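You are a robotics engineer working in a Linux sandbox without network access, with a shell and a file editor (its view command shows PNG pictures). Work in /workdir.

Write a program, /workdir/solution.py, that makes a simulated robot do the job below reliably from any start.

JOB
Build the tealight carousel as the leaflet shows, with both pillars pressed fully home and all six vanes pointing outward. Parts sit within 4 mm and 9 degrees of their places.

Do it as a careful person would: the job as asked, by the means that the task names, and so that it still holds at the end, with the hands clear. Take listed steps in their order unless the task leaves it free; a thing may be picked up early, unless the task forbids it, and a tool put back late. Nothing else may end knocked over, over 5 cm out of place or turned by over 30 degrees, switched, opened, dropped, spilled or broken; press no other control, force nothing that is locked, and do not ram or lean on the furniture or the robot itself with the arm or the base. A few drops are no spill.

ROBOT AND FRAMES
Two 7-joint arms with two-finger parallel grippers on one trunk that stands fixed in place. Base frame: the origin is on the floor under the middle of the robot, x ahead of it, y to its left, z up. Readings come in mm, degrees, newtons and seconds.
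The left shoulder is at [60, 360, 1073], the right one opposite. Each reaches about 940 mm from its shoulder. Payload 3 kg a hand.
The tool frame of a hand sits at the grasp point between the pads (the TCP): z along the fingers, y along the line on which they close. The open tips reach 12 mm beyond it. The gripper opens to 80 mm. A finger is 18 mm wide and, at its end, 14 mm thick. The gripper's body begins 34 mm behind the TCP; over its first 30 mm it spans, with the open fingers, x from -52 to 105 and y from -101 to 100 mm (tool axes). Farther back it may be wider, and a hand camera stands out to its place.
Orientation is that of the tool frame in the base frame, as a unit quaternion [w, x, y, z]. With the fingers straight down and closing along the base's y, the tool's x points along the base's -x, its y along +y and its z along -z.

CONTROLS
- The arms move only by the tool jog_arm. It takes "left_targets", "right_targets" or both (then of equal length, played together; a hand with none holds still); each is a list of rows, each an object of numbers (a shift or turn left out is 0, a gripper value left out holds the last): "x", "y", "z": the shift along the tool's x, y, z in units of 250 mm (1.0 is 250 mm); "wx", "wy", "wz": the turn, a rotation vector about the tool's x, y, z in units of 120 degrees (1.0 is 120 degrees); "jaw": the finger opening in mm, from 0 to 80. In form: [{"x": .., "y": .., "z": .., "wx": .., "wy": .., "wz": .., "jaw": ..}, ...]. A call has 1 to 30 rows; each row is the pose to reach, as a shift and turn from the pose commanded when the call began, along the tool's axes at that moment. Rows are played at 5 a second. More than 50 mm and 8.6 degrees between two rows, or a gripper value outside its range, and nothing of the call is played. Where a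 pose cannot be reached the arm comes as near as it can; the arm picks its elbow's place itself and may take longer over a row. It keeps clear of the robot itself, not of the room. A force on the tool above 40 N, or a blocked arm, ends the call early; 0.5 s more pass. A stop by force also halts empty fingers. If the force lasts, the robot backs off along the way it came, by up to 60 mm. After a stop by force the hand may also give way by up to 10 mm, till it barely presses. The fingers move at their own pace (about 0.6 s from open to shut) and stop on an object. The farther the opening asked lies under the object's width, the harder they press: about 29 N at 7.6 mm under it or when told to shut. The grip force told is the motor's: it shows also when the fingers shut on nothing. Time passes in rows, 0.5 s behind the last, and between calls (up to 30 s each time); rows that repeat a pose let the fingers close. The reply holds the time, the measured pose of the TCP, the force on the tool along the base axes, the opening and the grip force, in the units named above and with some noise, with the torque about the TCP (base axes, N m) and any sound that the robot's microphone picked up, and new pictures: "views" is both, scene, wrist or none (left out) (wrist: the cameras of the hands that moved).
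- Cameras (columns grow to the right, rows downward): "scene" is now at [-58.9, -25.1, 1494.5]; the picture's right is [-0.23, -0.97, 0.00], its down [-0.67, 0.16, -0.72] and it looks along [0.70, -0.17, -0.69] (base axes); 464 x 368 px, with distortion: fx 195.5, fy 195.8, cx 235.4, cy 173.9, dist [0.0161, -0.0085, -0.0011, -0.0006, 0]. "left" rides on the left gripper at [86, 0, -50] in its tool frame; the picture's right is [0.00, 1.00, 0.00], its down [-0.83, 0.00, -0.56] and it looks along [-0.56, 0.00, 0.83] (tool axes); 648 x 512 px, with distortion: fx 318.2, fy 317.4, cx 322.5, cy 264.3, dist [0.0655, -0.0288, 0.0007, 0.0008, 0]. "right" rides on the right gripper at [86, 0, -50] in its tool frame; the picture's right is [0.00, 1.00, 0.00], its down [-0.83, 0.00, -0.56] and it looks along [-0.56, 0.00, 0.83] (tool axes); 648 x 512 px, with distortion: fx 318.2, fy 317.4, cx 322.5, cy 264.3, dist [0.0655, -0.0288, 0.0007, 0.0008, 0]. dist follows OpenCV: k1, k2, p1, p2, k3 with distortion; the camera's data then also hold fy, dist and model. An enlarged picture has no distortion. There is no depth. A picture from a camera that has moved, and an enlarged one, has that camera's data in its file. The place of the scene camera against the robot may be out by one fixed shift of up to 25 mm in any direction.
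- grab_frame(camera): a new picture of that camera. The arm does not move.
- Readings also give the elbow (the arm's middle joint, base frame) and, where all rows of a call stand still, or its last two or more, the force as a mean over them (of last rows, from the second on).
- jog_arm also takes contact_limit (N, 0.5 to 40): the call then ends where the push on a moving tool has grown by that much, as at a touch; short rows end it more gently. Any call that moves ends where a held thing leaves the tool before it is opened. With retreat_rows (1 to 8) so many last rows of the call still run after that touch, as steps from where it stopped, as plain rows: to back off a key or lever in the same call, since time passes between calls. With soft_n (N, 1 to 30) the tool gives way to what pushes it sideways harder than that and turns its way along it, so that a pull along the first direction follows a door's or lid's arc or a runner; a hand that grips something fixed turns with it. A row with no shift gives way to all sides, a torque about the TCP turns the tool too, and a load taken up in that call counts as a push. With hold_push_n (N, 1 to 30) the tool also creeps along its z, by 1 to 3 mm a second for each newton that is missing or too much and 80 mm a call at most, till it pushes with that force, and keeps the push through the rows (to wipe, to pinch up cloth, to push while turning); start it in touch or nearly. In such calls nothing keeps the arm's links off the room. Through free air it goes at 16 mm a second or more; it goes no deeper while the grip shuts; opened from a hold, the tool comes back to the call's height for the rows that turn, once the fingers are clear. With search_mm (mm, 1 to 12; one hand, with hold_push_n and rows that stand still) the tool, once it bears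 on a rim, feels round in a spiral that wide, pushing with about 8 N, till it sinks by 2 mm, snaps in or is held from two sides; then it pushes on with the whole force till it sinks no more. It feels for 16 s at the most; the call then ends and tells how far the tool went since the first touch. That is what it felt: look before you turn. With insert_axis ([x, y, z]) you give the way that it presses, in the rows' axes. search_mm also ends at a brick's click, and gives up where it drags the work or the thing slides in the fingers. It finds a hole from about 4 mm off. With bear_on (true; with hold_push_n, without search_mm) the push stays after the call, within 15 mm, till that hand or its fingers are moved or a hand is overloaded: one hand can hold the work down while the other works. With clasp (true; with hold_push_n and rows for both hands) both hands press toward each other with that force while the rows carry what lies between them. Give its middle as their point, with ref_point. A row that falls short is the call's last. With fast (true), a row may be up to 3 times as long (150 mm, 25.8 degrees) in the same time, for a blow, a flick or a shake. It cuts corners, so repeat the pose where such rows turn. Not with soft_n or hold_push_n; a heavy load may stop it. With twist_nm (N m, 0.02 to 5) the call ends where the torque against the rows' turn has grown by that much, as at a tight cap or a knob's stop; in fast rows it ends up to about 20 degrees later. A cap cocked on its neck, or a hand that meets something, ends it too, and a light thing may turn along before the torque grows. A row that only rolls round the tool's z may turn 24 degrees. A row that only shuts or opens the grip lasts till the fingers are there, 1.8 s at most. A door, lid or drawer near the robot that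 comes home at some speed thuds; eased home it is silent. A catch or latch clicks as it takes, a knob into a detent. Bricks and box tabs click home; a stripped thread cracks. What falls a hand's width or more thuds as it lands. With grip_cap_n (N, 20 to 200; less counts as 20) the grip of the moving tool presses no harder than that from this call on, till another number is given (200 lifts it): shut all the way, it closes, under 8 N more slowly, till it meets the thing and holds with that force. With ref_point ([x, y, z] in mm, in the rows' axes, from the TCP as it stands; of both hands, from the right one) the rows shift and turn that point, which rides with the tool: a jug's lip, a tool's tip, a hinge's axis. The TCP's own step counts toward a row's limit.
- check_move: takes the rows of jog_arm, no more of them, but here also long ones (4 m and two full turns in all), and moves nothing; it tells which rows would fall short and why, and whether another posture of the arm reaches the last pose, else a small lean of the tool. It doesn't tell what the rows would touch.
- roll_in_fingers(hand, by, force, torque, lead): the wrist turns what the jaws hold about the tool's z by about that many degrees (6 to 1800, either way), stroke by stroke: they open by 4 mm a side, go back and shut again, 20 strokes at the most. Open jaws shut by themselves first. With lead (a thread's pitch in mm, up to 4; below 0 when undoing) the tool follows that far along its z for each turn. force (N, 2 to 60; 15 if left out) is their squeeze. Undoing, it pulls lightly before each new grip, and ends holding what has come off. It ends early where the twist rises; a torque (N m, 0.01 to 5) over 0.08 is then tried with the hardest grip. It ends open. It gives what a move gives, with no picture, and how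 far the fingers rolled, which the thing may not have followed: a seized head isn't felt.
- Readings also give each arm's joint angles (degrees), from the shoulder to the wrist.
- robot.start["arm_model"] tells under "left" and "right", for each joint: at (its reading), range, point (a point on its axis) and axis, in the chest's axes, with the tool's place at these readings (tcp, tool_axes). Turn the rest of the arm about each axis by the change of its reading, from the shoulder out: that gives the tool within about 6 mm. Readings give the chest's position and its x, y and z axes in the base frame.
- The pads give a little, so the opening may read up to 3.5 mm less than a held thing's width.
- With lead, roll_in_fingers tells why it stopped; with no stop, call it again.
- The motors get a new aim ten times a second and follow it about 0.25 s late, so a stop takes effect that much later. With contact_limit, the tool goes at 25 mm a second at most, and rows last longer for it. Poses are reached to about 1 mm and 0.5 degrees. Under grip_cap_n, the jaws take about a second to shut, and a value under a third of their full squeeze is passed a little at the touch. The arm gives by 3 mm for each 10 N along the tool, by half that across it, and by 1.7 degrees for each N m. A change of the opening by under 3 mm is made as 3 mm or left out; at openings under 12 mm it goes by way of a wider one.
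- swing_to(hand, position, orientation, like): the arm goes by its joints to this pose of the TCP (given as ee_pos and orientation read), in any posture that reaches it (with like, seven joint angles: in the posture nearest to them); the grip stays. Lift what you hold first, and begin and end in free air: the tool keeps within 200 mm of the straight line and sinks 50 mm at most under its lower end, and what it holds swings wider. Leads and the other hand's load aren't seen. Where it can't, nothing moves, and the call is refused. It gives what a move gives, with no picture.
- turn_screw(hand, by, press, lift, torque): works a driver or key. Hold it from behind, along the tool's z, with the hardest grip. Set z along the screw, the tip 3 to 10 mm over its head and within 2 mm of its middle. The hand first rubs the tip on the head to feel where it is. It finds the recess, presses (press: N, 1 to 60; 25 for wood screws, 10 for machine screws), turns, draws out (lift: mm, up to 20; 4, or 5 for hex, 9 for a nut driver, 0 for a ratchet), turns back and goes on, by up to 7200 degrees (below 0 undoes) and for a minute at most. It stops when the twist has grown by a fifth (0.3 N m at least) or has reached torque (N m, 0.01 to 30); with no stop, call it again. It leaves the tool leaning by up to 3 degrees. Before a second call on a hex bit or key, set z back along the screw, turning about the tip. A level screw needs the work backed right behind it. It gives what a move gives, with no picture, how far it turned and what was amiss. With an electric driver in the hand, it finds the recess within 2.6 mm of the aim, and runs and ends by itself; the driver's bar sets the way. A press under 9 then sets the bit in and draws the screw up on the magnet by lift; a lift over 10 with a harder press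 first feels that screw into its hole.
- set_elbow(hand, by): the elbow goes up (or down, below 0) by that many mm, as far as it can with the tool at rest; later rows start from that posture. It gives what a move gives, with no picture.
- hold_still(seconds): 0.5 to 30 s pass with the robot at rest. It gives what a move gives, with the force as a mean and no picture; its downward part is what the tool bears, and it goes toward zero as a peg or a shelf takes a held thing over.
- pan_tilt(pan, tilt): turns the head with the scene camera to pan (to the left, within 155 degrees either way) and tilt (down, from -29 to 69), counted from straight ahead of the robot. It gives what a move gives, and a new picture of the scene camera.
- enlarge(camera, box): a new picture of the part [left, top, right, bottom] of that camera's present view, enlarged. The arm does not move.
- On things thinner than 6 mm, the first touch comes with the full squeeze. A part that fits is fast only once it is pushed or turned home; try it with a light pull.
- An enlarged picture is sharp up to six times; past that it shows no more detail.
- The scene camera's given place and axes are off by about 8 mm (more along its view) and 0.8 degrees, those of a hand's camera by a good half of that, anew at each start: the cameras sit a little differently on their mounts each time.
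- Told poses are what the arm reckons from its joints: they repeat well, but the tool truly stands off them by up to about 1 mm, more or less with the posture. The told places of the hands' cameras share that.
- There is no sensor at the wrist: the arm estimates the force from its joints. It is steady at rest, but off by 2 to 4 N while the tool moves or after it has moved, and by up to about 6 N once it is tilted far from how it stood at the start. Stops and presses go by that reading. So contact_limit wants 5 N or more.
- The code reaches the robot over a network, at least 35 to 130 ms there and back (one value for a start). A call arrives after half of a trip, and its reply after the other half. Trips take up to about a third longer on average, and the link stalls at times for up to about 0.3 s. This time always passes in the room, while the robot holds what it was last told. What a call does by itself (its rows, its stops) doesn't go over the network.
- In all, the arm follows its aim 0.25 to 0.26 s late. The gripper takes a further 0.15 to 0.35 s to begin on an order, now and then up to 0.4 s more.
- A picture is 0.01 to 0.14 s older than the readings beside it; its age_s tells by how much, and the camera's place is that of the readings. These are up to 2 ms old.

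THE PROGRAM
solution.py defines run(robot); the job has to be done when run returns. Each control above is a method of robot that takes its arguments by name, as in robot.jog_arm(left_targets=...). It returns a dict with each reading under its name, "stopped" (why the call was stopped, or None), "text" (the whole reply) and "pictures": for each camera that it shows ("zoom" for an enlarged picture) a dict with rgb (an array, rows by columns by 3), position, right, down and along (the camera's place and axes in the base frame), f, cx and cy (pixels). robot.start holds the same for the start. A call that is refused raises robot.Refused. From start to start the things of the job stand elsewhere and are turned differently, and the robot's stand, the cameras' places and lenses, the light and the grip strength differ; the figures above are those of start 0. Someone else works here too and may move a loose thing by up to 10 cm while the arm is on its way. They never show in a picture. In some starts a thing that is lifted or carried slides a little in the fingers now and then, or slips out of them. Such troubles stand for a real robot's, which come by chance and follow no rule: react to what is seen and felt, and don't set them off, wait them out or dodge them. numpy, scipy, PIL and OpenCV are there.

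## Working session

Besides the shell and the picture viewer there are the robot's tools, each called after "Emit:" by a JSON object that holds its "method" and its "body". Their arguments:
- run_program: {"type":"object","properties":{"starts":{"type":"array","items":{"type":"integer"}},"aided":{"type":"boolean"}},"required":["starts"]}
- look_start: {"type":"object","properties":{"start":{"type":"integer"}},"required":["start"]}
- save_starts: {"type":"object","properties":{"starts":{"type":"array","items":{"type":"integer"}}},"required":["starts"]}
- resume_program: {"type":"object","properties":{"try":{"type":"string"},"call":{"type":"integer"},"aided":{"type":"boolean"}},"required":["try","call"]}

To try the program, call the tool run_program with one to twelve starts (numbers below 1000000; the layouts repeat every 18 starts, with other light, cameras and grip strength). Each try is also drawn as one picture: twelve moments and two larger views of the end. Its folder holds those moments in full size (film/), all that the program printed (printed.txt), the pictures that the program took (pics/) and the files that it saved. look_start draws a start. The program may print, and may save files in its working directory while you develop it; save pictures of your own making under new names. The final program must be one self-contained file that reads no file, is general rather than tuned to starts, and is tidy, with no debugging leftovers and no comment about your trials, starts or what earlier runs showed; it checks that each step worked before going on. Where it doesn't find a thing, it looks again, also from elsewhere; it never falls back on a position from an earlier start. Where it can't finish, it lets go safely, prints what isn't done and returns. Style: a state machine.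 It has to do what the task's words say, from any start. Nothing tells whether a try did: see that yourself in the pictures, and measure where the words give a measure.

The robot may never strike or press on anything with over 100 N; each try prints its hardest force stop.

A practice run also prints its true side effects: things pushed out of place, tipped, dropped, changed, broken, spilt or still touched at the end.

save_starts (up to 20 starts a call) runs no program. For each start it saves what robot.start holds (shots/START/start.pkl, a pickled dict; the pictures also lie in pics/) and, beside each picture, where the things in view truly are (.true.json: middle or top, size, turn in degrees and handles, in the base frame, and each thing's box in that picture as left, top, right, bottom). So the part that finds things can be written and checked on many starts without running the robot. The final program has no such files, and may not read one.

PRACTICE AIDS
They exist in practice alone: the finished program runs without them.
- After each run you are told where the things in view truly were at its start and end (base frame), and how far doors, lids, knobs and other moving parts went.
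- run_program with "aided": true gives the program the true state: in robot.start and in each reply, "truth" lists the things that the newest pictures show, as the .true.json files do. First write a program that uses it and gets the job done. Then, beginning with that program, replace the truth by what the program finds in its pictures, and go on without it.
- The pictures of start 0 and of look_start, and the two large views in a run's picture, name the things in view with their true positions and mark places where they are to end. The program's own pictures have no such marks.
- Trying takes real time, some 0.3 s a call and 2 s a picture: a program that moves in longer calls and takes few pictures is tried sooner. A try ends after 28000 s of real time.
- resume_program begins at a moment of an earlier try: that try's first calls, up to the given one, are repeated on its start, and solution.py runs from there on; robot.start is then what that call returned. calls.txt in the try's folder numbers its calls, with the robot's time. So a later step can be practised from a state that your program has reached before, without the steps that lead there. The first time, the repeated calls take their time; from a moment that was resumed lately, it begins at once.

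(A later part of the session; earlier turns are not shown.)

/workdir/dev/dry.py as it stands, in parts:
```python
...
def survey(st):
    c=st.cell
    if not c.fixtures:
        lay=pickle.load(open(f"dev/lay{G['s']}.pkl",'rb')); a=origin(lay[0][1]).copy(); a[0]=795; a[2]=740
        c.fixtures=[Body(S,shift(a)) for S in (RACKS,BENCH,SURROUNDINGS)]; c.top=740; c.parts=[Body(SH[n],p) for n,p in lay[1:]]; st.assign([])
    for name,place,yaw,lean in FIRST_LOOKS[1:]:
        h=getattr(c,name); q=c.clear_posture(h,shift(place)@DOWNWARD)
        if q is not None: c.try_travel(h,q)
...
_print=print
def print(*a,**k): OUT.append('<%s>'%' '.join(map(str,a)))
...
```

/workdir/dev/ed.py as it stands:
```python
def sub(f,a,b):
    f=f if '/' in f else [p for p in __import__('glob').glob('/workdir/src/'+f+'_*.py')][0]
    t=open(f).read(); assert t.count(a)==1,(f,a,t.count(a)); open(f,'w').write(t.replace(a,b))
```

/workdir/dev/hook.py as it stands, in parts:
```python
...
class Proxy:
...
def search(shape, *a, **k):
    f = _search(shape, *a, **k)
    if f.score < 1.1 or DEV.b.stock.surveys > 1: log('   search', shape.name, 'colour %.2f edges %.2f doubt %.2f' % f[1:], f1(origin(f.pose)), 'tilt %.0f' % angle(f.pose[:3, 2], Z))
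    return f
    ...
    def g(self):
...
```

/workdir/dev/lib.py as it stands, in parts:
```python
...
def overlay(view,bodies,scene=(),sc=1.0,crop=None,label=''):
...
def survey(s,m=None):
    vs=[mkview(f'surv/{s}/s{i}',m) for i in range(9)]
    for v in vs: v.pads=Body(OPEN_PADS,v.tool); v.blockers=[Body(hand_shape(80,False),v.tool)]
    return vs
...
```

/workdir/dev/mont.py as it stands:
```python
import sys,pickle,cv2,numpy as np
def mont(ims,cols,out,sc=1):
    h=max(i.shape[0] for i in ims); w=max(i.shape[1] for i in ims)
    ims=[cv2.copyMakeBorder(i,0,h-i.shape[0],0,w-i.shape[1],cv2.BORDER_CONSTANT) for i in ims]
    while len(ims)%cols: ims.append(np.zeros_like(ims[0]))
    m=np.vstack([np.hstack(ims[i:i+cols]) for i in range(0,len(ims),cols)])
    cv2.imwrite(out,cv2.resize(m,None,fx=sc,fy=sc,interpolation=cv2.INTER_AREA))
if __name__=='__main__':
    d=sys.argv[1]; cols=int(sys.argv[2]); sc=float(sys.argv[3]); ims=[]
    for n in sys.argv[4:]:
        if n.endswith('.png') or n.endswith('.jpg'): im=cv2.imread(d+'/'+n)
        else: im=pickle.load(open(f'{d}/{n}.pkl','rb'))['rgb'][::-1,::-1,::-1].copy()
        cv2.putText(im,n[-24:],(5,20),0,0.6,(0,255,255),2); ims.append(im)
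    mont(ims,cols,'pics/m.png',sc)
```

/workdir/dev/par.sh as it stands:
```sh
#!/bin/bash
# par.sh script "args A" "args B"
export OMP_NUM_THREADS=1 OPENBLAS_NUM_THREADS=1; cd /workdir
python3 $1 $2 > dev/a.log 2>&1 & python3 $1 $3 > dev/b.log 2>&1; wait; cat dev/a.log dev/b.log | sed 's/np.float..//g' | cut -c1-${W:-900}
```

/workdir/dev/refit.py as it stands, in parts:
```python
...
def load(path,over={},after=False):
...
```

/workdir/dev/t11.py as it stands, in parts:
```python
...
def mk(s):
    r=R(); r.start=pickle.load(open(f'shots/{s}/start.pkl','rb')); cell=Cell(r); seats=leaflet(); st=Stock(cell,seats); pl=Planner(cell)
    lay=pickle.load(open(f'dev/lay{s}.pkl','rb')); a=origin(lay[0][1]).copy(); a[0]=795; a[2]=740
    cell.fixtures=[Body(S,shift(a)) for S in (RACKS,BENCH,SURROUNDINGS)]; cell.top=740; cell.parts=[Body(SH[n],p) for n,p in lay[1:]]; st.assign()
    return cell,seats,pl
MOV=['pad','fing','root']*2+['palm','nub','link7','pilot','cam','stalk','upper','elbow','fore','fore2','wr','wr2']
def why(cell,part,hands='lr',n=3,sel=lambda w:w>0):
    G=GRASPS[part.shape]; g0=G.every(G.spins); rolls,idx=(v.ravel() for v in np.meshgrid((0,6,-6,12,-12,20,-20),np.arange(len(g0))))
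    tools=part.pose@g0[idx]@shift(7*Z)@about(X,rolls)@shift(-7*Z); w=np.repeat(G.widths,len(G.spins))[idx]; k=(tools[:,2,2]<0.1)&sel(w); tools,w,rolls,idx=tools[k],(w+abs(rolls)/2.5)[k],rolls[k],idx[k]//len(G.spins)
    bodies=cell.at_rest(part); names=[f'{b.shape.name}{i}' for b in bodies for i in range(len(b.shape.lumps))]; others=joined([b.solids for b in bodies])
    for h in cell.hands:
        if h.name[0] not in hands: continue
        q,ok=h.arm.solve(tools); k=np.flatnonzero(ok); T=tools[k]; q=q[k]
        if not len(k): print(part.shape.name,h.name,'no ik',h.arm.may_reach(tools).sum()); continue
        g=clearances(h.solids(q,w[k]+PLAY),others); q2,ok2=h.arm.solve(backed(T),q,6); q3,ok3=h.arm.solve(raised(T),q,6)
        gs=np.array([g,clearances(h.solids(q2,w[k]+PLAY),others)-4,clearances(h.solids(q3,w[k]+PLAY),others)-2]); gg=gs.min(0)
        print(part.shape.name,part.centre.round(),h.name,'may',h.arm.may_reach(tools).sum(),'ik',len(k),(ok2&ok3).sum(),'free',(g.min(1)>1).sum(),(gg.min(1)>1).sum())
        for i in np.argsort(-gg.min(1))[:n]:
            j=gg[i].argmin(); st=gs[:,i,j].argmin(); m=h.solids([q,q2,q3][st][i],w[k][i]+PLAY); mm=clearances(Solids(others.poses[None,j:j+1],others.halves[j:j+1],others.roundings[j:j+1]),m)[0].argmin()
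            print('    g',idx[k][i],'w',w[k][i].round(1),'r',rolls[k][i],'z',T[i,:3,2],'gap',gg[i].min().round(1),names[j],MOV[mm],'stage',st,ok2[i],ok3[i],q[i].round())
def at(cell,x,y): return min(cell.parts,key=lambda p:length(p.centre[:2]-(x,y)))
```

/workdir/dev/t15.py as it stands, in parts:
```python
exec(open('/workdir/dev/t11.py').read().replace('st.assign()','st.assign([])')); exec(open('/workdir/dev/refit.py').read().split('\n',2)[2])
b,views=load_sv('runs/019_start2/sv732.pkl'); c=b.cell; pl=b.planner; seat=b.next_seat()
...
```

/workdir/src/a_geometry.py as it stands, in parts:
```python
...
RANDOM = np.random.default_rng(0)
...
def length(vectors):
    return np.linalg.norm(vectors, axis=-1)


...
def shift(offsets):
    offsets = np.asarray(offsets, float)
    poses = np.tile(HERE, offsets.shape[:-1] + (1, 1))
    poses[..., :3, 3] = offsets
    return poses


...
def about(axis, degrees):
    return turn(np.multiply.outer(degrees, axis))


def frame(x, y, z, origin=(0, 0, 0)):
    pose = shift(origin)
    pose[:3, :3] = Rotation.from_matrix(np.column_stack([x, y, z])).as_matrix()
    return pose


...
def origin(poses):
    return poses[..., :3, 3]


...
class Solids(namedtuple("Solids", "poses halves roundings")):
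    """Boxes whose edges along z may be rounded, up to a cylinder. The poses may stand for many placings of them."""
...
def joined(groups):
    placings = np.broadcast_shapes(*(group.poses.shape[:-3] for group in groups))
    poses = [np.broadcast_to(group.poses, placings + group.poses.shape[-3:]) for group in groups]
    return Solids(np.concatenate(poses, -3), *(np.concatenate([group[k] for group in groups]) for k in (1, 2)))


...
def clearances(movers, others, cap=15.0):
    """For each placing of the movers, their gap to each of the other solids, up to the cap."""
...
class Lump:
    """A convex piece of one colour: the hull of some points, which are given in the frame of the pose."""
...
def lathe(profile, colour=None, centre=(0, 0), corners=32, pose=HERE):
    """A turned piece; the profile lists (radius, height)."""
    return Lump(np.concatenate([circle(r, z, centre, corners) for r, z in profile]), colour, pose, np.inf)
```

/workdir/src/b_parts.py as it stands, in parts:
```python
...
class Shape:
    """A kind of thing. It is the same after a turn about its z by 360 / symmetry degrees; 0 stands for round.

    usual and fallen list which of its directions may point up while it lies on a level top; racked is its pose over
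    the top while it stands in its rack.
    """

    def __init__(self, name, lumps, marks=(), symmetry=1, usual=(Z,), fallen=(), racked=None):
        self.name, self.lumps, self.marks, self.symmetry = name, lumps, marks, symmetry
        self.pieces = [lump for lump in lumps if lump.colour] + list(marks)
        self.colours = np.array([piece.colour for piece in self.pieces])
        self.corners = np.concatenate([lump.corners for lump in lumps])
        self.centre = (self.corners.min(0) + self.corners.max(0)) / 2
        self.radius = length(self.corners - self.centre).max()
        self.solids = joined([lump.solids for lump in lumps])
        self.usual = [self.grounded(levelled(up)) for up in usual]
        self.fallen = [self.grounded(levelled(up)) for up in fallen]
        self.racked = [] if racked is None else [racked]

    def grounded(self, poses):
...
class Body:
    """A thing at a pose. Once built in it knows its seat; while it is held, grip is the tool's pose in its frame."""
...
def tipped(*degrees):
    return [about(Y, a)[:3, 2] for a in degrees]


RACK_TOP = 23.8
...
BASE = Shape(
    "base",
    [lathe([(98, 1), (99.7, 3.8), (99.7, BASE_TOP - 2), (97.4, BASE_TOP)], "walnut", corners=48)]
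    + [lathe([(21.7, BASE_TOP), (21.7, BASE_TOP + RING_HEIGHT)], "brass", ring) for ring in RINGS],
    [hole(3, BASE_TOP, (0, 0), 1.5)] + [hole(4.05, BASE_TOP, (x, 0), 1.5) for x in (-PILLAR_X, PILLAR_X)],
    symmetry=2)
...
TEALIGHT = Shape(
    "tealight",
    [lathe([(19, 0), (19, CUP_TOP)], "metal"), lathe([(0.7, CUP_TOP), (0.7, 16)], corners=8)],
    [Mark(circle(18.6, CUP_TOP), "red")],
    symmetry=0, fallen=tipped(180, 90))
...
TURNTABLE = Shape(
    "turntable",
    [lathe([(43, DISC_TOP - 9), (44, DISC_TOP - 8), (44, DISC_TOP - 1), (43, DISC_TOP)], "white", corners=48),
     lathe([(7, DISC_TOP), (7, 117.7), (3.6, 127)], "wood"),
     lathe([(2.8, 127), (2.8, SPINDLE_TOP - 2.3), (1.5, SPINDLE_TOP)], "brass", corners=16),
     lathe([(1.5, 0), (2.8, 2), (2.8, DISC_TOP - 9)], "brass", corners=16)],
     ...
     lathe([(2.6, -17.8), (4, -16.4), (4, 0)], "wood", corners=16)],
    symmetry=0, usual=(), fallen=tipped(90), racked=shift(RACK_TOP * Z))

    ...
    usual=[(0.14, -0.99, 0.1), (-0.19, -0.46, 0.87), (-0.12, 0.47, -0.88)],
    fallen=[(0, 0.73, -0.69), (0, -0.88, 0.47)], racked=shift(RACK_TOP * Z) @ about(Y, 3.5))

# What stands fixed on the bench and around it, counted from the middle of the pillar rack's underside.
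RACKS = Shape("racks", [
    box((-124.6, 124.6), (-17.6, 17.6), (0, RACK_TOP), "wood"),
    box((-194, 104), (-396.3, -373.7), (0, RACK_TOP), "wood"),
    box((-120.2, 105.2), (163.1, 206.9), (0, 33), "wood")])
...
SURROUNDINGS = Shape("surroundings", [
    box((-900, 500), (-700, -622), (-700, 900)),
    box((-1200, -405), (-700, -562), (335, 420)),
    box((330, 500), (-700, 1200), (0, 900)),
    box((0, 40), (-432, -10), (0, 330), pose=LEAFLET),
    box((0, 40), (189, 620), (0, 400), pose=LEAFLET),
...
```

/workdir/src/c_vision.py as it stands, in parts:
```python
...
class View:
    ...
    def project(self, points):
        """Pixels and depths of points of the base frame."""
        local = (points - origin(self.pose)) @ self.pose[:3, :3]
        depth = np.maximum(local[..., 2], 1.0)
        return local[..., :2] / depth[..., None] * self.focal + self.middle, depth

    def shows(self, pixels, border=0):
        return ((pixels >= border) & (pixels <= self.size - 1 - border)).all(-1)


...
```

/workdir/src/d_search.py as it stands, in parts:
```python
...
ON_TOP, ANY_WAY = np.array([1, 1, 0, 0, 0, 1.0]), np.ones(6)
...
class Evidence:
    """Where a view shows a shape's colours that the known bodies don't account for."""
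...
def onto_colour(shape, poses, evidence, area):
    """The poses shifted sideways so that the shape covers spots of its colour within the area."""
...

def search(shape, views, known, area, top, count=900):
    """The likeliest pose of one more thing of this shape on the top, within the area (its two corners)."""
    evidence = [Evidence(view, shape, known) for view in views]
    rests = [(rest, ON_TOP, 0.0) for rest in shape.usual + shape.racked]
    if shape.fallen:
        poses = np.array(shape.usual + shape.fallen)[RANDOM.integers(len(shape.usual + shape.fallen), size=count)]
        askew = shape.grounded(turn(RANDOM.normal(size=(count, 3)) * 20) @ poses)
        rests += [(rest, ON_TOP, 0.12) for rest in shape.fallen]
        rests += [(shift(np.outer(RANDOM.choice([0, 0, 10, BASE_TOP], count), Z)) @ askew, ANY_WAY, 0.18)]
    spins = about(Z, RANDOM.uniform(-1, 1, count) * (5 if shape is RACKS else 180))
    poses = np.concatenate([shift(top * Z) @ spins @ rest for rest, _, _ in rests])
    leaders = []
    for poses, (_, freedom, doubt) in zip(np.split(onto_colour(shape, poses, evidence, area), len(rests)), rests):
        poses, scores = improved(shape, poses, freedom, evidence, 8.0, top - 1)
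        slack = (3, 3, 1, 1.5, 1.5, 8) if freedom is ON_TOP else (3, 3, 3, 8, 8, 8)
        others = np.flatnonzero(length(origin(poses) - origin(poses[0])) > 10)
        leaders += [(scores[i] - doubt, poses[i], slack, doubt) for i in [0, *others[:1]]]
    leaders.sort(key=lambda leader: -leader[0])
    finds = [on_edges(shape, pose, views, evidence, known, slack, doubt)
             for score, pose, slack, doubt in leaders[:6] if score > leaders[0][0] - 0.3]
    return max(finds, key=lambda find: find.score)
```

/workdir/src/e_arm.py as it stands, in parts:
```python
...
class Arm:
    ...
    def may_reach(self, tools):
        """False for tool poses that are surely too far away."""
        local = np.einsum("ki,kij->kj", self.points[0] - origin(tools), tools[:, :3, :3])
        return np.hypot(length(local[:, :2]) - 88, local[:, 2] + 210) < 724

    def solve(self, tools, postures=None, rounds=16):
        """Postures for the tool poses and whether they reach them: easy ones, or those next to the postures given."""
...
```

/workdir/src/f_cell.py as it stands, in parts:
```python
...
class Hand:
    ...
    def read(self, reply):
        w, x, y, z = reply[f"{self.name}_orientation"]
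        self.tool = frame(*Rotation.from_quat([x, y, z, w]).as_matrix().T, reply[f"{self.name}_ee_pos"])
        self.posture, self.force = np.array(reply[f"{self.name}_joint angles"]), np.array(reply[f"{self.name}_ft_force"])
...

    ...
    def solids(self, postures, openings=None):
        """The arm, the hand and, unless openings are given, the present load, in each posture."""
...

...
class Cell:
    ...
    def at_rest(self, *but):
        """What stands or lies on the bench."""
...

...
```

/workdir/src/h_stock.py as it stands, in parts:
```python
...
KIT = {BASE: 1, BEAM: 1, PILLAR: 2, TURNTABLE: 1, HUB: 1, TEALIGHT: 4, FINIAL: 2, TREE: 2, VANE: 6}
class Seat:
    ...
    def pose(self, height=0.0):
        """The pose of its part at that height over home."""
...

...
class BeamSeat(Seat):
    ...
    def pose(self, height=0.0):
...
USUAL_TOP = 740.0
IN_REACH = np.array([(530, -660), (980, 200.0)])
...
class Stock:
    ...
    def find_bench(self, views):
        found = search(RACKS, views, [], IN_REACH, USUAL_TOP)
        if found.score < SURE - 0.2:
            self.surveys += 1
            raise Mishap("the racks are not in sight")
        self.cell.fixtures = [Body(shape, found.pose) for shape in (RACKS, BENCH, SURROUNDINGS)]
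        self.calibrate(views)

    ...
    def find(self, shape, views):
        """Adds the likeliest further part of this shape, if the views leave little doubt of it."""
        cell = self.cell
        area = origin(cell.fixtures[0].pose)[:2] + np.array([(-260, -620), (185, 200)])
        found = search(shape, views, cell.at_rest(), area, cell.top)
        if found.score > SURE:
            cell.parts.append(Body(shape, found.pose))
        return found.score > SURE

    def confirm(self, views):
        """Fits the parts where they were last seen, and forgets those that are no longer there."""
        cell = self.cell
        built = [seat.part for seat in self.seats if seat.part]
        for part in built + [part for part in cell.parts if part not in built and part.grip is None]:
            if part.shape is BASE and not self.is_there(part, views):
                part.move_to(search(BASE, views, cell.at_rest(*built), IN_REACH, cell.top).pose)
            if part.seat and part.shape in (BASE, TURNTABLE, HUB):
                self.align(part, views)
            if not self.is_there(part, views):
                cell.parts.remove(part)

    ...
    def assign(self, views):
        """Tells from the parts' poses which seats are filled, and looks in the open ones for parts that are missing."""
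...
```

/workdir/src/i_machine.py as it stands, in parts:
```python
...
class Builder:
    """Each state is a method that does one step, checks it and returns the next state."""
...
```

```bash
cd /workdir && python3 - <<'E'
exec(open('dev/ed.py').read())
# racked poses are slots of the racks
sub('b','''    usual and fallen list which of its directions may point up while it lies on a level top; racked is its pose over
    the top while it stands in its rack.
''','''    usual and fallen list which of its directions may point up while it lies on a level top; racked lists the poses
    that it may have in the racks.
''')
sub('b',"usual=(Z,), fallen=(), racked=None):\n        self.name, self.lumps, self.marks, self.symmetry = name, lumps, marks, symmetry","usual=(Z,), fallen=(), racked=()):\n        self.name, self.lumps, self.marks, self.symmetry, self.racked = name, lumps, marks, symmetry, racked")
sub('b',"        self.racked = [] if racked is None else [racked]\n","")
sub('b',"fallen=tipped(90), racked=shift(RACK_TOP * Z))","fallen=tipped(90), racked=[shift((x, 0, RACK_TOP)) for x in range(-105, 106, 15)])")
sub('b',"fallen=[(0, 0.73, -0.69), (0, -0.88, 0.47)], racked=shift(RACK_TOP * Z) @ about(Y, 3.5))","fallen=[(0, 0.73, -0.69), (0, -0.88, 0.47)],\n    racked=[shift((x, -385, RACK_TOP)) @ about(Z, yaw) @ about(Y, 3.5)\n            for x in range(-175, 86, 13) for yaw in (-90.0, 90.0)])")
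sub('d','''def search(shape, views, known, area, top, count=900):
    """The likeliest pose of one more thing of this shape on the top, within the area (its two corners)."""
    evidence = [Evidence(view, shape, known) for view in views]
    rests = [(rest, ON_TOP, 0.0) for rest in shape.usual + shape.racked]
''','''def search(shape, views, known, area, racks, count=900):
    """The likeliest pose of one more thing of this shape: in the racks, or on their table within the area."""
    evidence, top = [Evidence(view, shape, known) for view in views], racks[2, 3]
    rests = [(rest, ON_TOP, 0.0) for rest in shape.usual]
''')
sub('d','''    leaders = []
    for poses, (_, freedom, doubt) in zip(np.split(onto_colour(shape, poses, evidence, area), len(rests)), rests):
''','''    groups = np.split(onto_colour(shape, poses, evidence, area), len(rests))
    if shape.racked:
        groups, rests = groups + [racks @ np.array(shape.racked)], rests + [(None, ON_TOP, 0.0)]
    leaders = []
    for poses, (_, freedom, doubt) in zip(groups, rests):
''')
sub('h',"search(RACKS, views, [], IN_REACH, USUAL_TOP)","search(RACKS, views, [], IN_REACH, shift(USUAL_TOP * Z))")
sub('h',"search(shape, views, cell.at_rest(), area, cell.top)","search(shape, views, cell.at_rest(), area, cell.fixtures[0].pose)")
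sub('h',"search(BASE, views, cell.at_rest(*built), IN_REACH, cell.top)","search(BASE, views, cell.at_rest(*built), IN_REACH, cell.fixtures[0].pose)")
E
cat dev/t9.py | cut -c1-250; ls surv | head -3; ls surv/0 2>/dev/null | head -20; cat dev/lib.py | head -30 | cut -c1-200
```

```text
# offline: whole first survey on stored pictures
exec(open('/workdir/dev/lib.py').read())
cal=pickle.load(open('dev/cal18.pkl','rb'))
NAME={v:k for k,v in UP.items()}; NAME.update({VANE:'vane',TURNTABLE:'turntable'})
class R: pass
for s in map(int,sys.argv[1:]):
    r=R(); r.start=pickle.load(open(f'shots/{s}/start.pkl','rb')); cell=Cell(r); st=Stock(cell,leaflet()); T=truth(s)
    vs=survey(s); t0=time.time()
    if s==0: print([(v.hand,origin(v.tool).round(),round(heading(v.tool))) for v in vs])
    fwd=[v for v in vs if abs(abs(heading(v.tool))-180)<5 and v.tool[0,3]<700]; rest=[v for v in vs if v not in fwd]
    def ov(looks,anchor):
        if looks is FIRST_LOOKS: return list(fwd)
        for v in rest: h=getattr(cell,v.hand); v.pose=v.pose@h.mount_error; v.cast=h.cast
        print(s,'after first',*[step_between(HERE,inverse(cal[s][0][h.name])@h.mount_error) for h in cell.hands],round(time.time()-t0))
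        return list(rest)
    st.overlook=ov; st.survey()
    print('   final',*[step_between(HERE,inverse(cal[s][0][h.name])@h.mount_error) for h in cell.hands],origin(cell.fixtures[0].pose),len(cell.parts),round(time.time()-t0),
      'err',max(min([length(b.centre-t['centre']) for t in T if t['name']==NAME.get(b.shape)]) for b in cell.parts if b.shape in NAME and b.shape is not VANE).round(1))
    area=origin(cell.fixtures[0].pose)[:2] + np.array([(-260, -620), (185, 200)])
    print('   extra',{S.name[:4]:round(search(S,vs,cell.at_rest(),area,cell.top).score,2) for S in KIT},flush=True)
    pickle.dump([(b.shape.name,b.pose) for b in [cell.fixtures[0]]+cell.parts],open(f'dev/lay{s}.pkl','wb'))
0
1
10
calls.txt
film
film.png
pics
printed.txt
s0.pkl
s1.pkl
s2.pkl
s3.pkl
s4.pkl
s5.pkl
s6.pkl
s7.pkl
s8.pkl
solution.py
import glob,pickle,sys,time,json
for _f in sorted(glob.glob('/workdir/src/*.py')): exec(compile(open(_f).read(),_f,'exec'))
np.set_printoptions(precision=2,suppress=True,linewidth=170)
sys.path.insert(0,'/workdir/dev')
from mont import mont
def load(n): return pickle.load(open('/workdir/'+n+'.pkl','rb'))
CAMP=np.array([86.,0,-50]); CAMR=Rotation.from_matrix(np.array([[0,1,0],[-0.828,0,-0.5607],[-0.5607,0,0.828]]).T).as_matrix()
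DX0={'right':np.array([4.049, 2.329, -7.294, -0.255, -0.121, -0.647]),'left':np.array([3.978, 2.259, -5.319, 0.317, -0.181, 0.733])}
def mkview(p,dx=None):
    if isinstance(p,str): p=load(p)
    e,E=p['ee']; pose=frame(p['right'],p['down'],p['along'],e+E@CAMP)
    if dx is not None: pose=pose@(nudged(HERE,dx[p['hand']]) if dx[p['hand']].ndim==1 else dx[p['hand']])
    if 'dist' in p:
        K=np.array([[p['f'],0,p['cx']],[0,p['fy'],p['cy']],[0,0,1]]); N=K.copy(); N[1,1]=N[0,0]
        m=cv2.initUndistortRectifyMap(K,np.array(p['dist']),None,N,(648,512),cv2.CV_32FC1)
        p=dict(p,rgb=cv2.remap(p['rgb'],*m,cv2.INTER_CUBIC,borderMode=cv2.BORDER_REPLICATE))
    v=View(p,pose,p['hand'],np.array([0,0.1])); v.tool=frame(*E.T,e); v.raw=p; return v
def overlay(view,bodies,scene=(),sc=1.0,crop=None,label=''):
    keep=view.pose; view.pose=getattr(view,'fitted',keep)
    im=np.clip(view.rgb[...,::-1]*1.25,0,255).astype('u1'); im=cv2.resize(im,None,fx=sc,fy=sc,interpolation=cv2.INTER_CUBIC); allp=[]
    for b in bodies:
        pts,_,_=outline(b,view,scene,400)
        if len(pts)==0: continue
        u=(view.project(carry(b.pose,pts))[0]+0.5)*sc-0.5; allp.append(u)
        for x,y in u: cv2.circle(im,(int(x*16),int(y*16)),10,(255,255,0),-1,cv2.LINE_AA,4)
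    view.pose=keep
    if crop and allp:
        u=np.concatenate(allp); lo=np.maximum(u.min(0)-crop,0).astype(int); hi=(u.max(0)+crop).astype(int); im=im[lo[1]:hi[1],lo[0]:hi[0]]
    im=im[::-1,::-1].copy(); cv2.putText(im,label,(4,16),0,0.5,(0,255,255),1); return im
def residuals(b,views,scene=(),reach=1.0):
```

```bash
cd /workdir && sed -i 's/area,cell.top)/area,cell.fixtures[0].pose)/' dev/t9.py && time W=400 dev/par.sh dev/t9.py "2 6 9" "11 17" && python3 - <<'E'
import pickle,numpy as np
for s in range(18):
    lay=pickle.load(open(f'dev/lay{s}.pkl','rb'))
    print(s,len(lay),'; '.join('(%d,%d,%d)y%d t%d'%(*p[:3,3],np.degrees(np.arctan2(p[1,0],p[0,0])),np.degrees(np.arccos(np.clip(p[2,2],-1,1)))) for n,p in lay if n=='vane'))
E
```

```text
2 after first [ 0.09  0.73 -0.22  0.35 -0.04 -0.01] [ 0.04  0.78 -0.48  0.37 -0.    0.05] 2
   final [ 0.06  0.06 -0.08  0.03 -0.02  0.01] [-0.01  0.12 -0.14  0.04  0.01  0.01] [794.52 -25.09 739.96] 20 41 err 1.3
   extra {'base': (-0.11), 'beam': (0.1), 'pill': (0.8), 'turn': (0.02), 'hub': (-0.02), 'teal': (0.51), 'fini': (1.05), 'tree': (0.33), 'vane': (0.87)}
6 after first [-0.54  0.02 -0.12  0.02  0.28 -0.09] [-0.79  0.22  0.13  0.11  0.34 -0.16] 2
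   final [ 0.08 -0.07  0.06 -0.02 -0.01  0.03] [ 0.02  0.13 -0.02  0.02 -0.01  0.02] [795.08 -26.09 740.15] 20 40 err 1.3
   extra {'base': (-0.25), 'beam': (0.55), 'pill': (0.82), 'turn': (0.42), 'hub': (0.9), 'teal': (0.55), 'fini': (0.18), 'tree': (0.11), 'vane': (0.56)}
9 after first [ 0.01 -0.19  0.15 -0.15  0.04 -0.09] [ 0.03 -0.2   0.07 -0.16  0.01 -0.01] 2
   final [ 0.02  0.    0.06 -0.   -0.   -0.02] [ 0.03  0.06 -0.08 -0.   -0.03 -0.01] [795.14 -25.36 740.08] 20 37 err 1.6
   extra {'base': (0.84), 'beam': (0.43), 'pill': (0.82), 'turn': (0.26), 'hub': (0.15), 'teal': (0.21), 'fini': (1.09), 'tree': (0.23), 'vane': (0.86)}
11 after first [ 0.11  0.43 -0.18  0.26 -0.05  0.02] [ 0.18  0.55 -0.25  0.31 -0.06  0.03] 2
   final [-0.07  0.06 -0.12  0.03  0.01 -0.04] [-0.02 -0.01  0.04  0.01  0.   -0.02] [794.72 -25.41 740.08] 20 41 err 1.1
   extra {'base': (0.08), 'beam': (0.27), 'pill': (0.79), 'turn': (0.18), 'hub': (-0.08), 'teal': (0.26), 'fini': (0.91), 'tree': (0.18), 'vane': (0.85)}
17 after first [ 0.07 -0.08 -0.02 -0.1  -0.03 -0.  ] [-0.01  0.01 -0.03 -0.04 -0.    0.  ] 2
   final [ 0.01  0.14 -0.17  0.    0.   -0.  ] [-0.02  0.02 -0.07 -0.01  0.01 -0.  ] [794.99 -25.44 740.06] 20 40 err 1.1
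   extra {'base': (-0.49), 'beam': (0.13), 'pill': (0.82), 'turn': (0.2), 'hub': (-0.06), 'teal': (0.34), 'fini': (1.1), 'tree': (0.29), 'vane': (0.88)}
0 21 (681,-558,744)y-18 t83; (775,-410,764)y-90 t3; (827,-410,764)y-90 t3; (722,-410,765)y-89 t3; (630,-242,744)y64 t82; (889,-497,743)y-109 t82
1 21 (581,-411,753)y-104 t29; (934,-449,752)y101 t28; (775,-410,764)y-90 t2; (671,-410,764)y-90 t3; (723,-410,764)y-90 t2; (827,-410,764)y-90 t3
2 21 (827,-410,764)y-89 t3; (879,-410,764)y-89 t3; (775,-410,764)y-90 t3; (671,-410,765)y-90 t3; (561,-382,744)y62 t82; (723,-410,765)y-89 t3
3 21 (687,-549,743)y-19 t83; (611,-518,743)y-78 t83; (777,-410,764)y-90 t3; (829,-410,764)y-89 t3; (724,-410,764)y-89 t3; (887,-517,743)y-79 t84
4 21 (578,-564,743)y-3 t83; (828,-409,763)y-90 t3; (881,-409,764)y-90 t3; (620,-409,764)y-90 t3; (757,-481,743)y-88 t82; (533,-230,751)y34 t148
5 21 (628,-530,743)y50 t83; (775,-361,763)y-89 t3; (827,-361,763)y-90 t3; (672,-306,743)y165 t82; (661,-202,750)y179 t28; (887,-454,741)y-78 t82
6 21 (796,-608,745)y53 t83; (723,-410,765)y-89 t3; (597,-347,744)y-30 t82; (678,-467,745)y-103 t82; (619,-410,765)y-90 t3; (879,-411,765)y-90 t3
7 21 (828,-410,763)y-89 t3; (620,-411,764)y-90 t4; (723,-410,764)y-89 t3; (672,-410,765)y-89 t4; (854,-567,743)y7 t83; (786,-481,743)y-109 t82
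8 21 (591,-237,752)y79 t30; (776,-410,763)y-90 t3; (730,-540,743)y-30 t83; (880,-410,764)y-90 t3; (672,-410,764)y-90 t3; (547,-481,753)y31 t29
9 21 (794,-559,745)y-35 t82; (672,-410,765)y-90 t3; (827,-410,765)y-90 t3; (776,-410,765)y-90 t3; (879,-410,765)y-90 t3; (551,-363,744)y73 t82
10 21 (775,-409,764)y-90 t3; (723,-409,764)y-89 t3; (671,-409,764)y-90 t3; (965,-549,743)y-177 t83; (637,-532,743)y-119 t82; (834,-485,744)y-106 t84
11 21 (776,-410,765)y-90 t3; (828,-411,764)y-90 t3; (713,-583,744)y3 t83; (613,-464,744)y-107 t82; (879,-411,765)y-89 t3; (723,-410,765)y-89 t3
12 21 (561,-322,743)y74 t82; (881,-360,763)y-90 t3; (672,-360,764)y-90 t2; (724,-360,764)y-90 t2; (620,-360,764)y-90 t2; (785,-496,743)y71 t83
13 21 (891,-552,743)y-9 t84; (776,-409,763)y-89 t3; (672,-409,764)y-89 t3; (828,-409,763)y-89 t3; (724,-409,764)y-89 t3; (671,-316,743)y-170 t83
14 21 (671,-410,765)y-89 t4; (619,-410,765)y-90 t3; (723,-410,764)y-89 t3; (879,-410,764)y-89 t3; (709,-577,743)y143 t82; (825,-484,743)y-101 t83
15 21 (593,-521,743)y67 t83; (557,-303,744)y59 t82; (668,-398,744)y-105 t82; (881,-360,764)y-90 t3; (543,-194,743)y63 t83; (795,-464,743)y108 t83
16 21 (660,-259,743)y69 t83; (775,-410,763)y-90 t3; (563,-366,743)y85 t82; (845,-566,743)y174 t83; (619,-532,743)y100 t83; (910,-473,743)y-83 t84
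17 21 (672,-410,765)y-90 t3; (577,-404,744)y81 t82; (879,-410,765)y-89 t3; (828,-410,764)y-89 t3; (724,-410,765)y-89 t3; (753,-380,744)y162 t83
real	2m36.543s
user	4m20.406s
sys	0m1.155s
```

```bash
cd /workdir && cat > dev/why.py <<'E'
exec('MOV='+open('/workdir/dev/t11.py').read().split('MOV=')[1].replace('print(','_print('))
np.set_printoptions(precision=2,suppress=True,linewidth=200)
_choose=Builder.choose
def choose(b):
    try: return _choose(b)
    except Mishap as m:
        for p in b.cell.parts:
            if p.shape is b.seat.shape and not p.seat: why(b.cell,p)
        pickle.dump(dict(parts=[(p.shape.name,p.pose) for p in b.cell.parts]),open('dev/fail%d.pkl'%G['s'],'wb'))
        b.mishaps=9; raise
Builder.choose=choose
E
PRE=dev/why.py W=250 dev/par.sh dev/dry.py "6 11" "16"
```

```text
tree [909. 100. 772.] left may 840 ik 513 478 free 0 0
    g 11 w 23.4 r -6 z [ 0.72  0.27 -0.64] gap -18.6 surroundings8 palm stage 2 True True [ 24.  88. -12.  30. -46.  34.  75.]
    g 10 w 23.4 r 6 z [ 0.72  0.27 -0.64] gap -18.6 surroundings8 palm stage 2 True True [  23.   88.  -10.   30.  -48.   34. -104.]
    g 8 w 25.8 r -12 z [ 0.65  0.11 -0.75] gap -22.7 surroundings8 palm stage 2 True True [  20.   83.   -6.   37.  -34.   27. -109.]
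tree right no ik 0
6 8s legs40 |tr:R2.7(746,70,780|23°)pt0 w21 r10 t0 spin <While in state 'choose': there is no way to get at a tree.>
tealight [881.  81. 748.] left may 674 ik 466 460 free 0 0
    g 9 w 46.0 r -20 z [ 0.39 -0.22 -0.89] gap -10.6 racks2 cam stage 0 True True [ 17.  80.   3.  42.   5.  31. -58.]
    g 5 w 46.0 r -20 z [ 0.39 -0.22 -0.89] gap -12.1 racks2 cam stage 0 True True [ 17.  81.   3.  42.   5.  31. -58.]
    g 5 w 46.0 r -20 z [ 0.32 -0.32 -0.89] gap -12.7 surroundings8 link7 stage 0 True True [ 15.  85.   6.  33.  12.  39. -79.]
tealight right no ik 0
11 5s legs20 <While in state 'choose': there is no way to get at a tealight.>
vane left no ik 0
vane [ 917. -516.  750.] right may 64 ik 33 33 free 0 0
    g 51 w 20.8 r 20 z [ 0.47 -0.31 -0.83] gap -11.1 bench0 pad stage 0 True True [ -5.  81.  -5.  43. -24.  27. -87.]
    g 50 w 20.8 r -20 z [ 0.47 -0.31 -0.83] gap -11.5 racks1 cam stage 0 True True [ -3.  81. -11.  44. -15.  26.  90.]
    g 83 w 1.8 r 0 z [ 0.56 -0.05 -0.83] gap -15.4 bench0 palm stage 0 True True [-10.  86.  -1.  37.  11.  23.  62.]
16 36s legs147 
  |tr:L4.6(811,73,781|10°)pt0 w21 r0 t0 put_6.1 |tr:R1.4 spin 
  |va:R15.4(775,-564,760|20°)pt83 w1 r-15 t-35 hand9.1 put_7.8 
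  |va:R9.1(660,-241,755|1°)pt83 w12 r7 t-2 hand9.0 hand5.0 
  |va:R9.1(610,-516,755|1°)pt83 w12 r5 t2 hand9.1 hand4.8 
  |va:L9.0(562,-293,758|24°)pt82 w1 r-22 t11 hand5.1 <While in state 'choose': there is no way to get at a vane.>
```

```bash
cd /workdir && cat > dev/t17.py <<'E'
exec(open('/workdir/dev/lib.py').read())
cal=pickle.load(open('dev/cal18.pkl','rb')); SH={S.name:S for S in list(KIT)+[RACKS]}
ims=[]
for s,pt in((6,(908,100,760)),(11,(880,81,750)),(16,(900,-520,745))):
    vs=survey(s); lay=pickle.load(open(f'dev/lay{s}.pkl','rb')); a=origin(lay[0][1]).copy(); a[2]=740
    bodies=[Body(SH[n],p) for n,p in lay]; sur=Body(Shape('s',[Lump(l.corners,'grey') for l in SURROUNDINGS.lumps[3:]]),shift(a))
    for v in vs: v.pose=v.pose@cal[s][0][v.hand]
    ok=[v for v in vs if v.shows(v.project(np.array([pt],float))[0],40)[0]]; ok.sort(key=lambda v:length(origin(v.pose)-pt))
    for v in ok[:2]:
        im=overlay(v,[b for b in bodies[1:] if length(b.centre-pt)<70]+[sur],(),2.0); u=(v.project(np.array([pt],float))[0][0]*2); u=(np.array(im.shape[1::-1])-u).astype(int)
        lo=np.clip(u-(300,240),0,np.array(im.shape[1::-1])-(600,480)); ims.append(im[lo[1]:lo[1]+480,lo[0]:lo[0]+600])
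cv2.imwrite('pics/m.png',np.vstack([np.hstack(ims[0::2]),np.hstack(ims[1::2])]))
E
python3 dev/t17.py
```

```text
(no output)
```

View /workdir/pics/m.png

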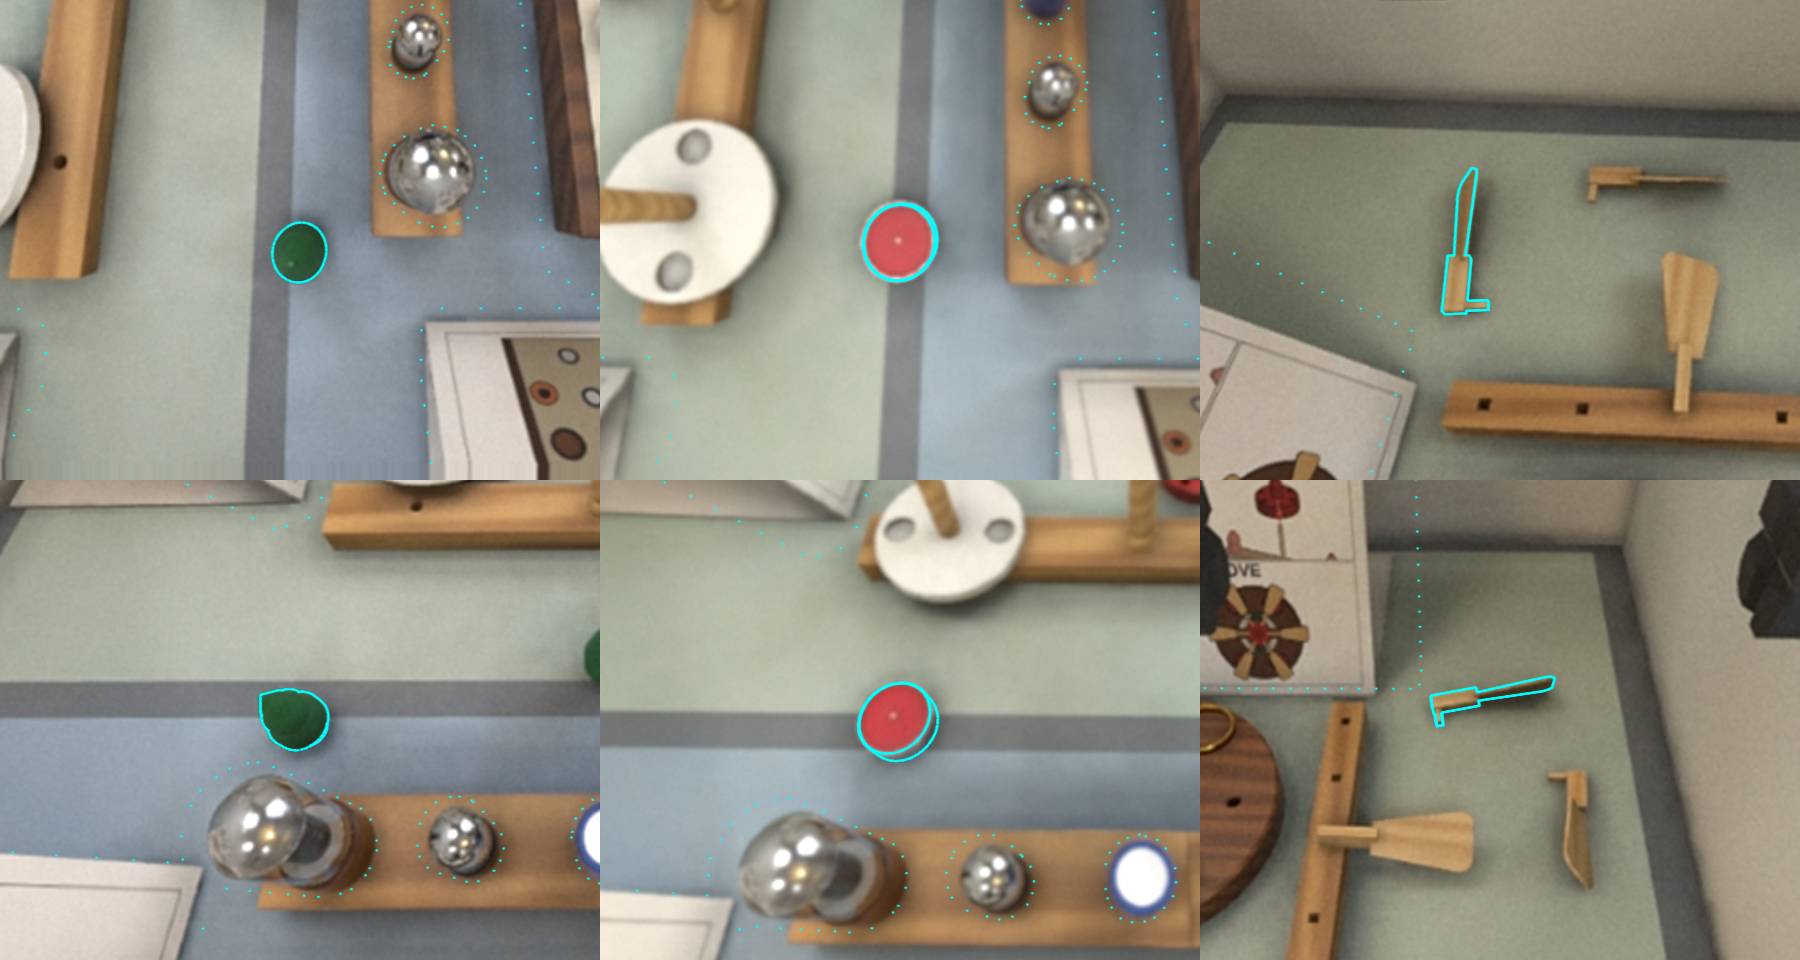

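```bash
cd /workdir && cat > dev/t18.py <<'E'
exec(open('/workdir/dev/t11.py').read().replace('st.assign()','st.assign([])'))
def best(cell,part,h,mk_grips,dim,lim,label,opening):
    bodies=cell.at_rest(part); names=[f'{b.shape.name}{i}' for b in bodies for i in range(len(b.shape.lumps))]; others=joined([b.solids for b in bodies])
    def ev(P):
        T=part.pose@mk_grips(P); sc=np.full(len(P),-999.); Q=np.zeros((len(P),7)); k=np.flatnonzero(h.arm.may_reach(T)&(T[:,2,2]<0.05))
        if len(k):
            q,ok=h.arm.solve(T[k],rounds=24); k,q=k[ok],q[ok]; Q[k]=q
            if len(k): sc[k]=clearances(h.solids(q,opening(P[k])),others,25.).min(1)
        return sc,Q,T
    P=RANDOM.uniform(lim[:,0],lim[:,1],(40000,dim)); sc,Q,T=ev(P)
    for size in(.1,.07,.05,.03,.02,.01):
        k=np.argsort(-sc)[:60]; P=np.repeat(P[k],20,0); n=RANDOM.normal(size=P.shape)*size*(lim[:,1]-lim[:,0]); n[::20]=0; P=np.clip(P+n,lim[:,0],lim[:,1]); sc,Q,T=ev(P)
    i=sc.argmax(); S=h.solids(Q[i:i+1],opening(P[i:i+1])); g=clearances(S,others,25.)[0]
    txt=[]
    for j in np.argsort(g)[:4]:
        mm=clearances(Solids(others.poses[None,j:j+1],others.halves[j:j+1],others.roundings[j:j+1]),Solids(S.poses[0],S.halves,S.roundings),25.)[0].argmin(); txt.append('%s-%s %.1f'%(MOV[mm],names[j],g[j]))
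    print(label,'gap %.1f'%sc[i],P[i].round(),'z',T[i,:3,2],'x',T[i,:3,0],Q[i].round(),txt,flush=True)
def rnd(z,depth): return lambda P: shift(z*Z)@about(Z,P[:,0])@frame(-X,Y,-Z)@about(Y,P[:,1])@about(X,P[:,2])@shift(-depth*Z)
for s,xy,z,d,w in((6,(908,100),34,7,21),(6,(908,100),47,8,15),(11,(880,81),11,8,38)):
    if str(s) not in sys.argv: continue
    cell,seats,pl=mk(s); part=at(cell,*xy)
    if s==6: cell.parts=[p for p in cell.parts if p.shape not in(TURNTABLE,TEALIGHT)]
    else: print(cell.left.arm.low,cell.left.arm.high)
    for roll in(22,40): best(cell,part,cell.left,rnd(z,d),3,np.array([(0,360),(-90,90),(-roll,roll)]),f'{s} z{z} roll{roll}',lambda P:w+8+abs(P[:,2])/4)
E
time W=330 dev/par.sh dev/t18.py 6 11
```

```text
6 z34 roll22 gap -8.5 [210. -22. -22.] z [ 0.5  -0.13 -0.86] x [-0.44  0.82 -0.38] [ 17.  87.   0.  28.  -2.  33. -39.] ['palm-surroundings8 -8.5', 'cam-surroundings7 0.3', 'cam-racks2 3.2', 'wr-surroundings9 15.7']
6 z34 roll40 gap 1.1 [36. 17. 37.] z [ 0.63  0.14 -0.76] x [ 0.54 -0.79  0.3 ] [  20.   87.   -4.   31.  -33.   33. -185.] ['palm-surroundings8 1.1', 'palm-bench0 1.7', 'nub-surroundings7 18.3', 'wr-pillar0 19.0']
6 z47 roll22 gap 0.5 [210. -19. -22.] z [ 0.48 -0.1  -0.87] x [-0.44  0.83 -0.34] [ 17.  86.  -0.  28.  -4.  37. -38.] ['cam-surroundings7 0.5', 'palm-surroundings8 0.5', 'cam-racks2 20.7', 'cam-surroundings9 23.4']
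6 z47 roll40 gap 9.1 [38. 14. 40.] z [ 0.63  0.23 -0.74] x [ 0.58 -0.78  0.25] [  22.   87.   -6.   28.  -36.   38. -182.] ['nub-surroundings8 9.1', 'wr-pillar0 9.3', 'palm-bench0 10.9', 'wr-pillar2 16.1']
[-158.  -93. -158.   12. -158.  -27. -203.] [158.  93. 158. 168. 158. 173. 113.]
11 z11 roll22 gap -5.0 [ 13. -16. -19.] z [ 0.35 -0.18 -0.92] x [-0.24  0.93 -0.27] [ 18.  87.   2.  29.   3.  42. -58.] ['pad-bench0 -5.0', 'cam-racks2 -4.1', 'cam-surroundings7 -3.9', 'cam-surroundings8 -2.6']
11 z11 roll40 gap -5.1 [ 11. -16. -19.] z [ 0.35 -0.19 -0.92] x [-0.21  0.94 -0.28] [ 17.  86.   2.  30.   4.  41. -60.] ['pad-bench0 -5.1', 'cam-racks2 -4.8', 'cam-surroundings8 -4.5', 'cam-surroundings7 -1.3']
real	0m12.837s
user	0m20.500s
sys	0m0.622s
```

```bash
cd /workdir && cat > dev/t19.py <<'E'
exec(open('/workdir/dev/lib.py').read())
cal=pickle.load(open('dev/cal18.pkl','rb'))
ims=[]; s=6; vs=survey(s); lay=pickle.load(open(f'dev/lay{s}.pkl','rb')); a=origin(lay[0][1]).copy(); a[2]=740
def ball(x,z,r): return lathe([(r*np.cos(t),z+r*np.sin(t)) for t in np.linspace(-1.5,1.5,9)],'grey',(x,185),24)
S=Shape('s',[ball(77,112,15),ball(16,79,10),lathe([(13,33),(13,82)],'grey',(-42,185)),lathe([(13,33),(13,60)],'grey',(77,185))]); sur=Body(S,shift(a)); pt=a+(30,185,80)
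for v in vs: v.pose=v.pose@cal[s][0][v.hand]
ok=[v for v in vs if v.shows(v.project(pt[None])[0],30)[0]]
for v in ok[:6]:
    im=overlay(v,[sur],(),4.0,crop=50); ims.append(cv2.resize(im,None,fx=480/max(im.shape),fy=480/max(im.shape))); ims[-1]=np.pad(ims[-1],((0,482-ims[-1].shape[0]),(0,482-ims[-1].shape[1]),(0,0)))
cv2.imwrite('pics/m.png',np.hstack(ims))
E
python3 dev/t19.py
```

```text
(no output)
```

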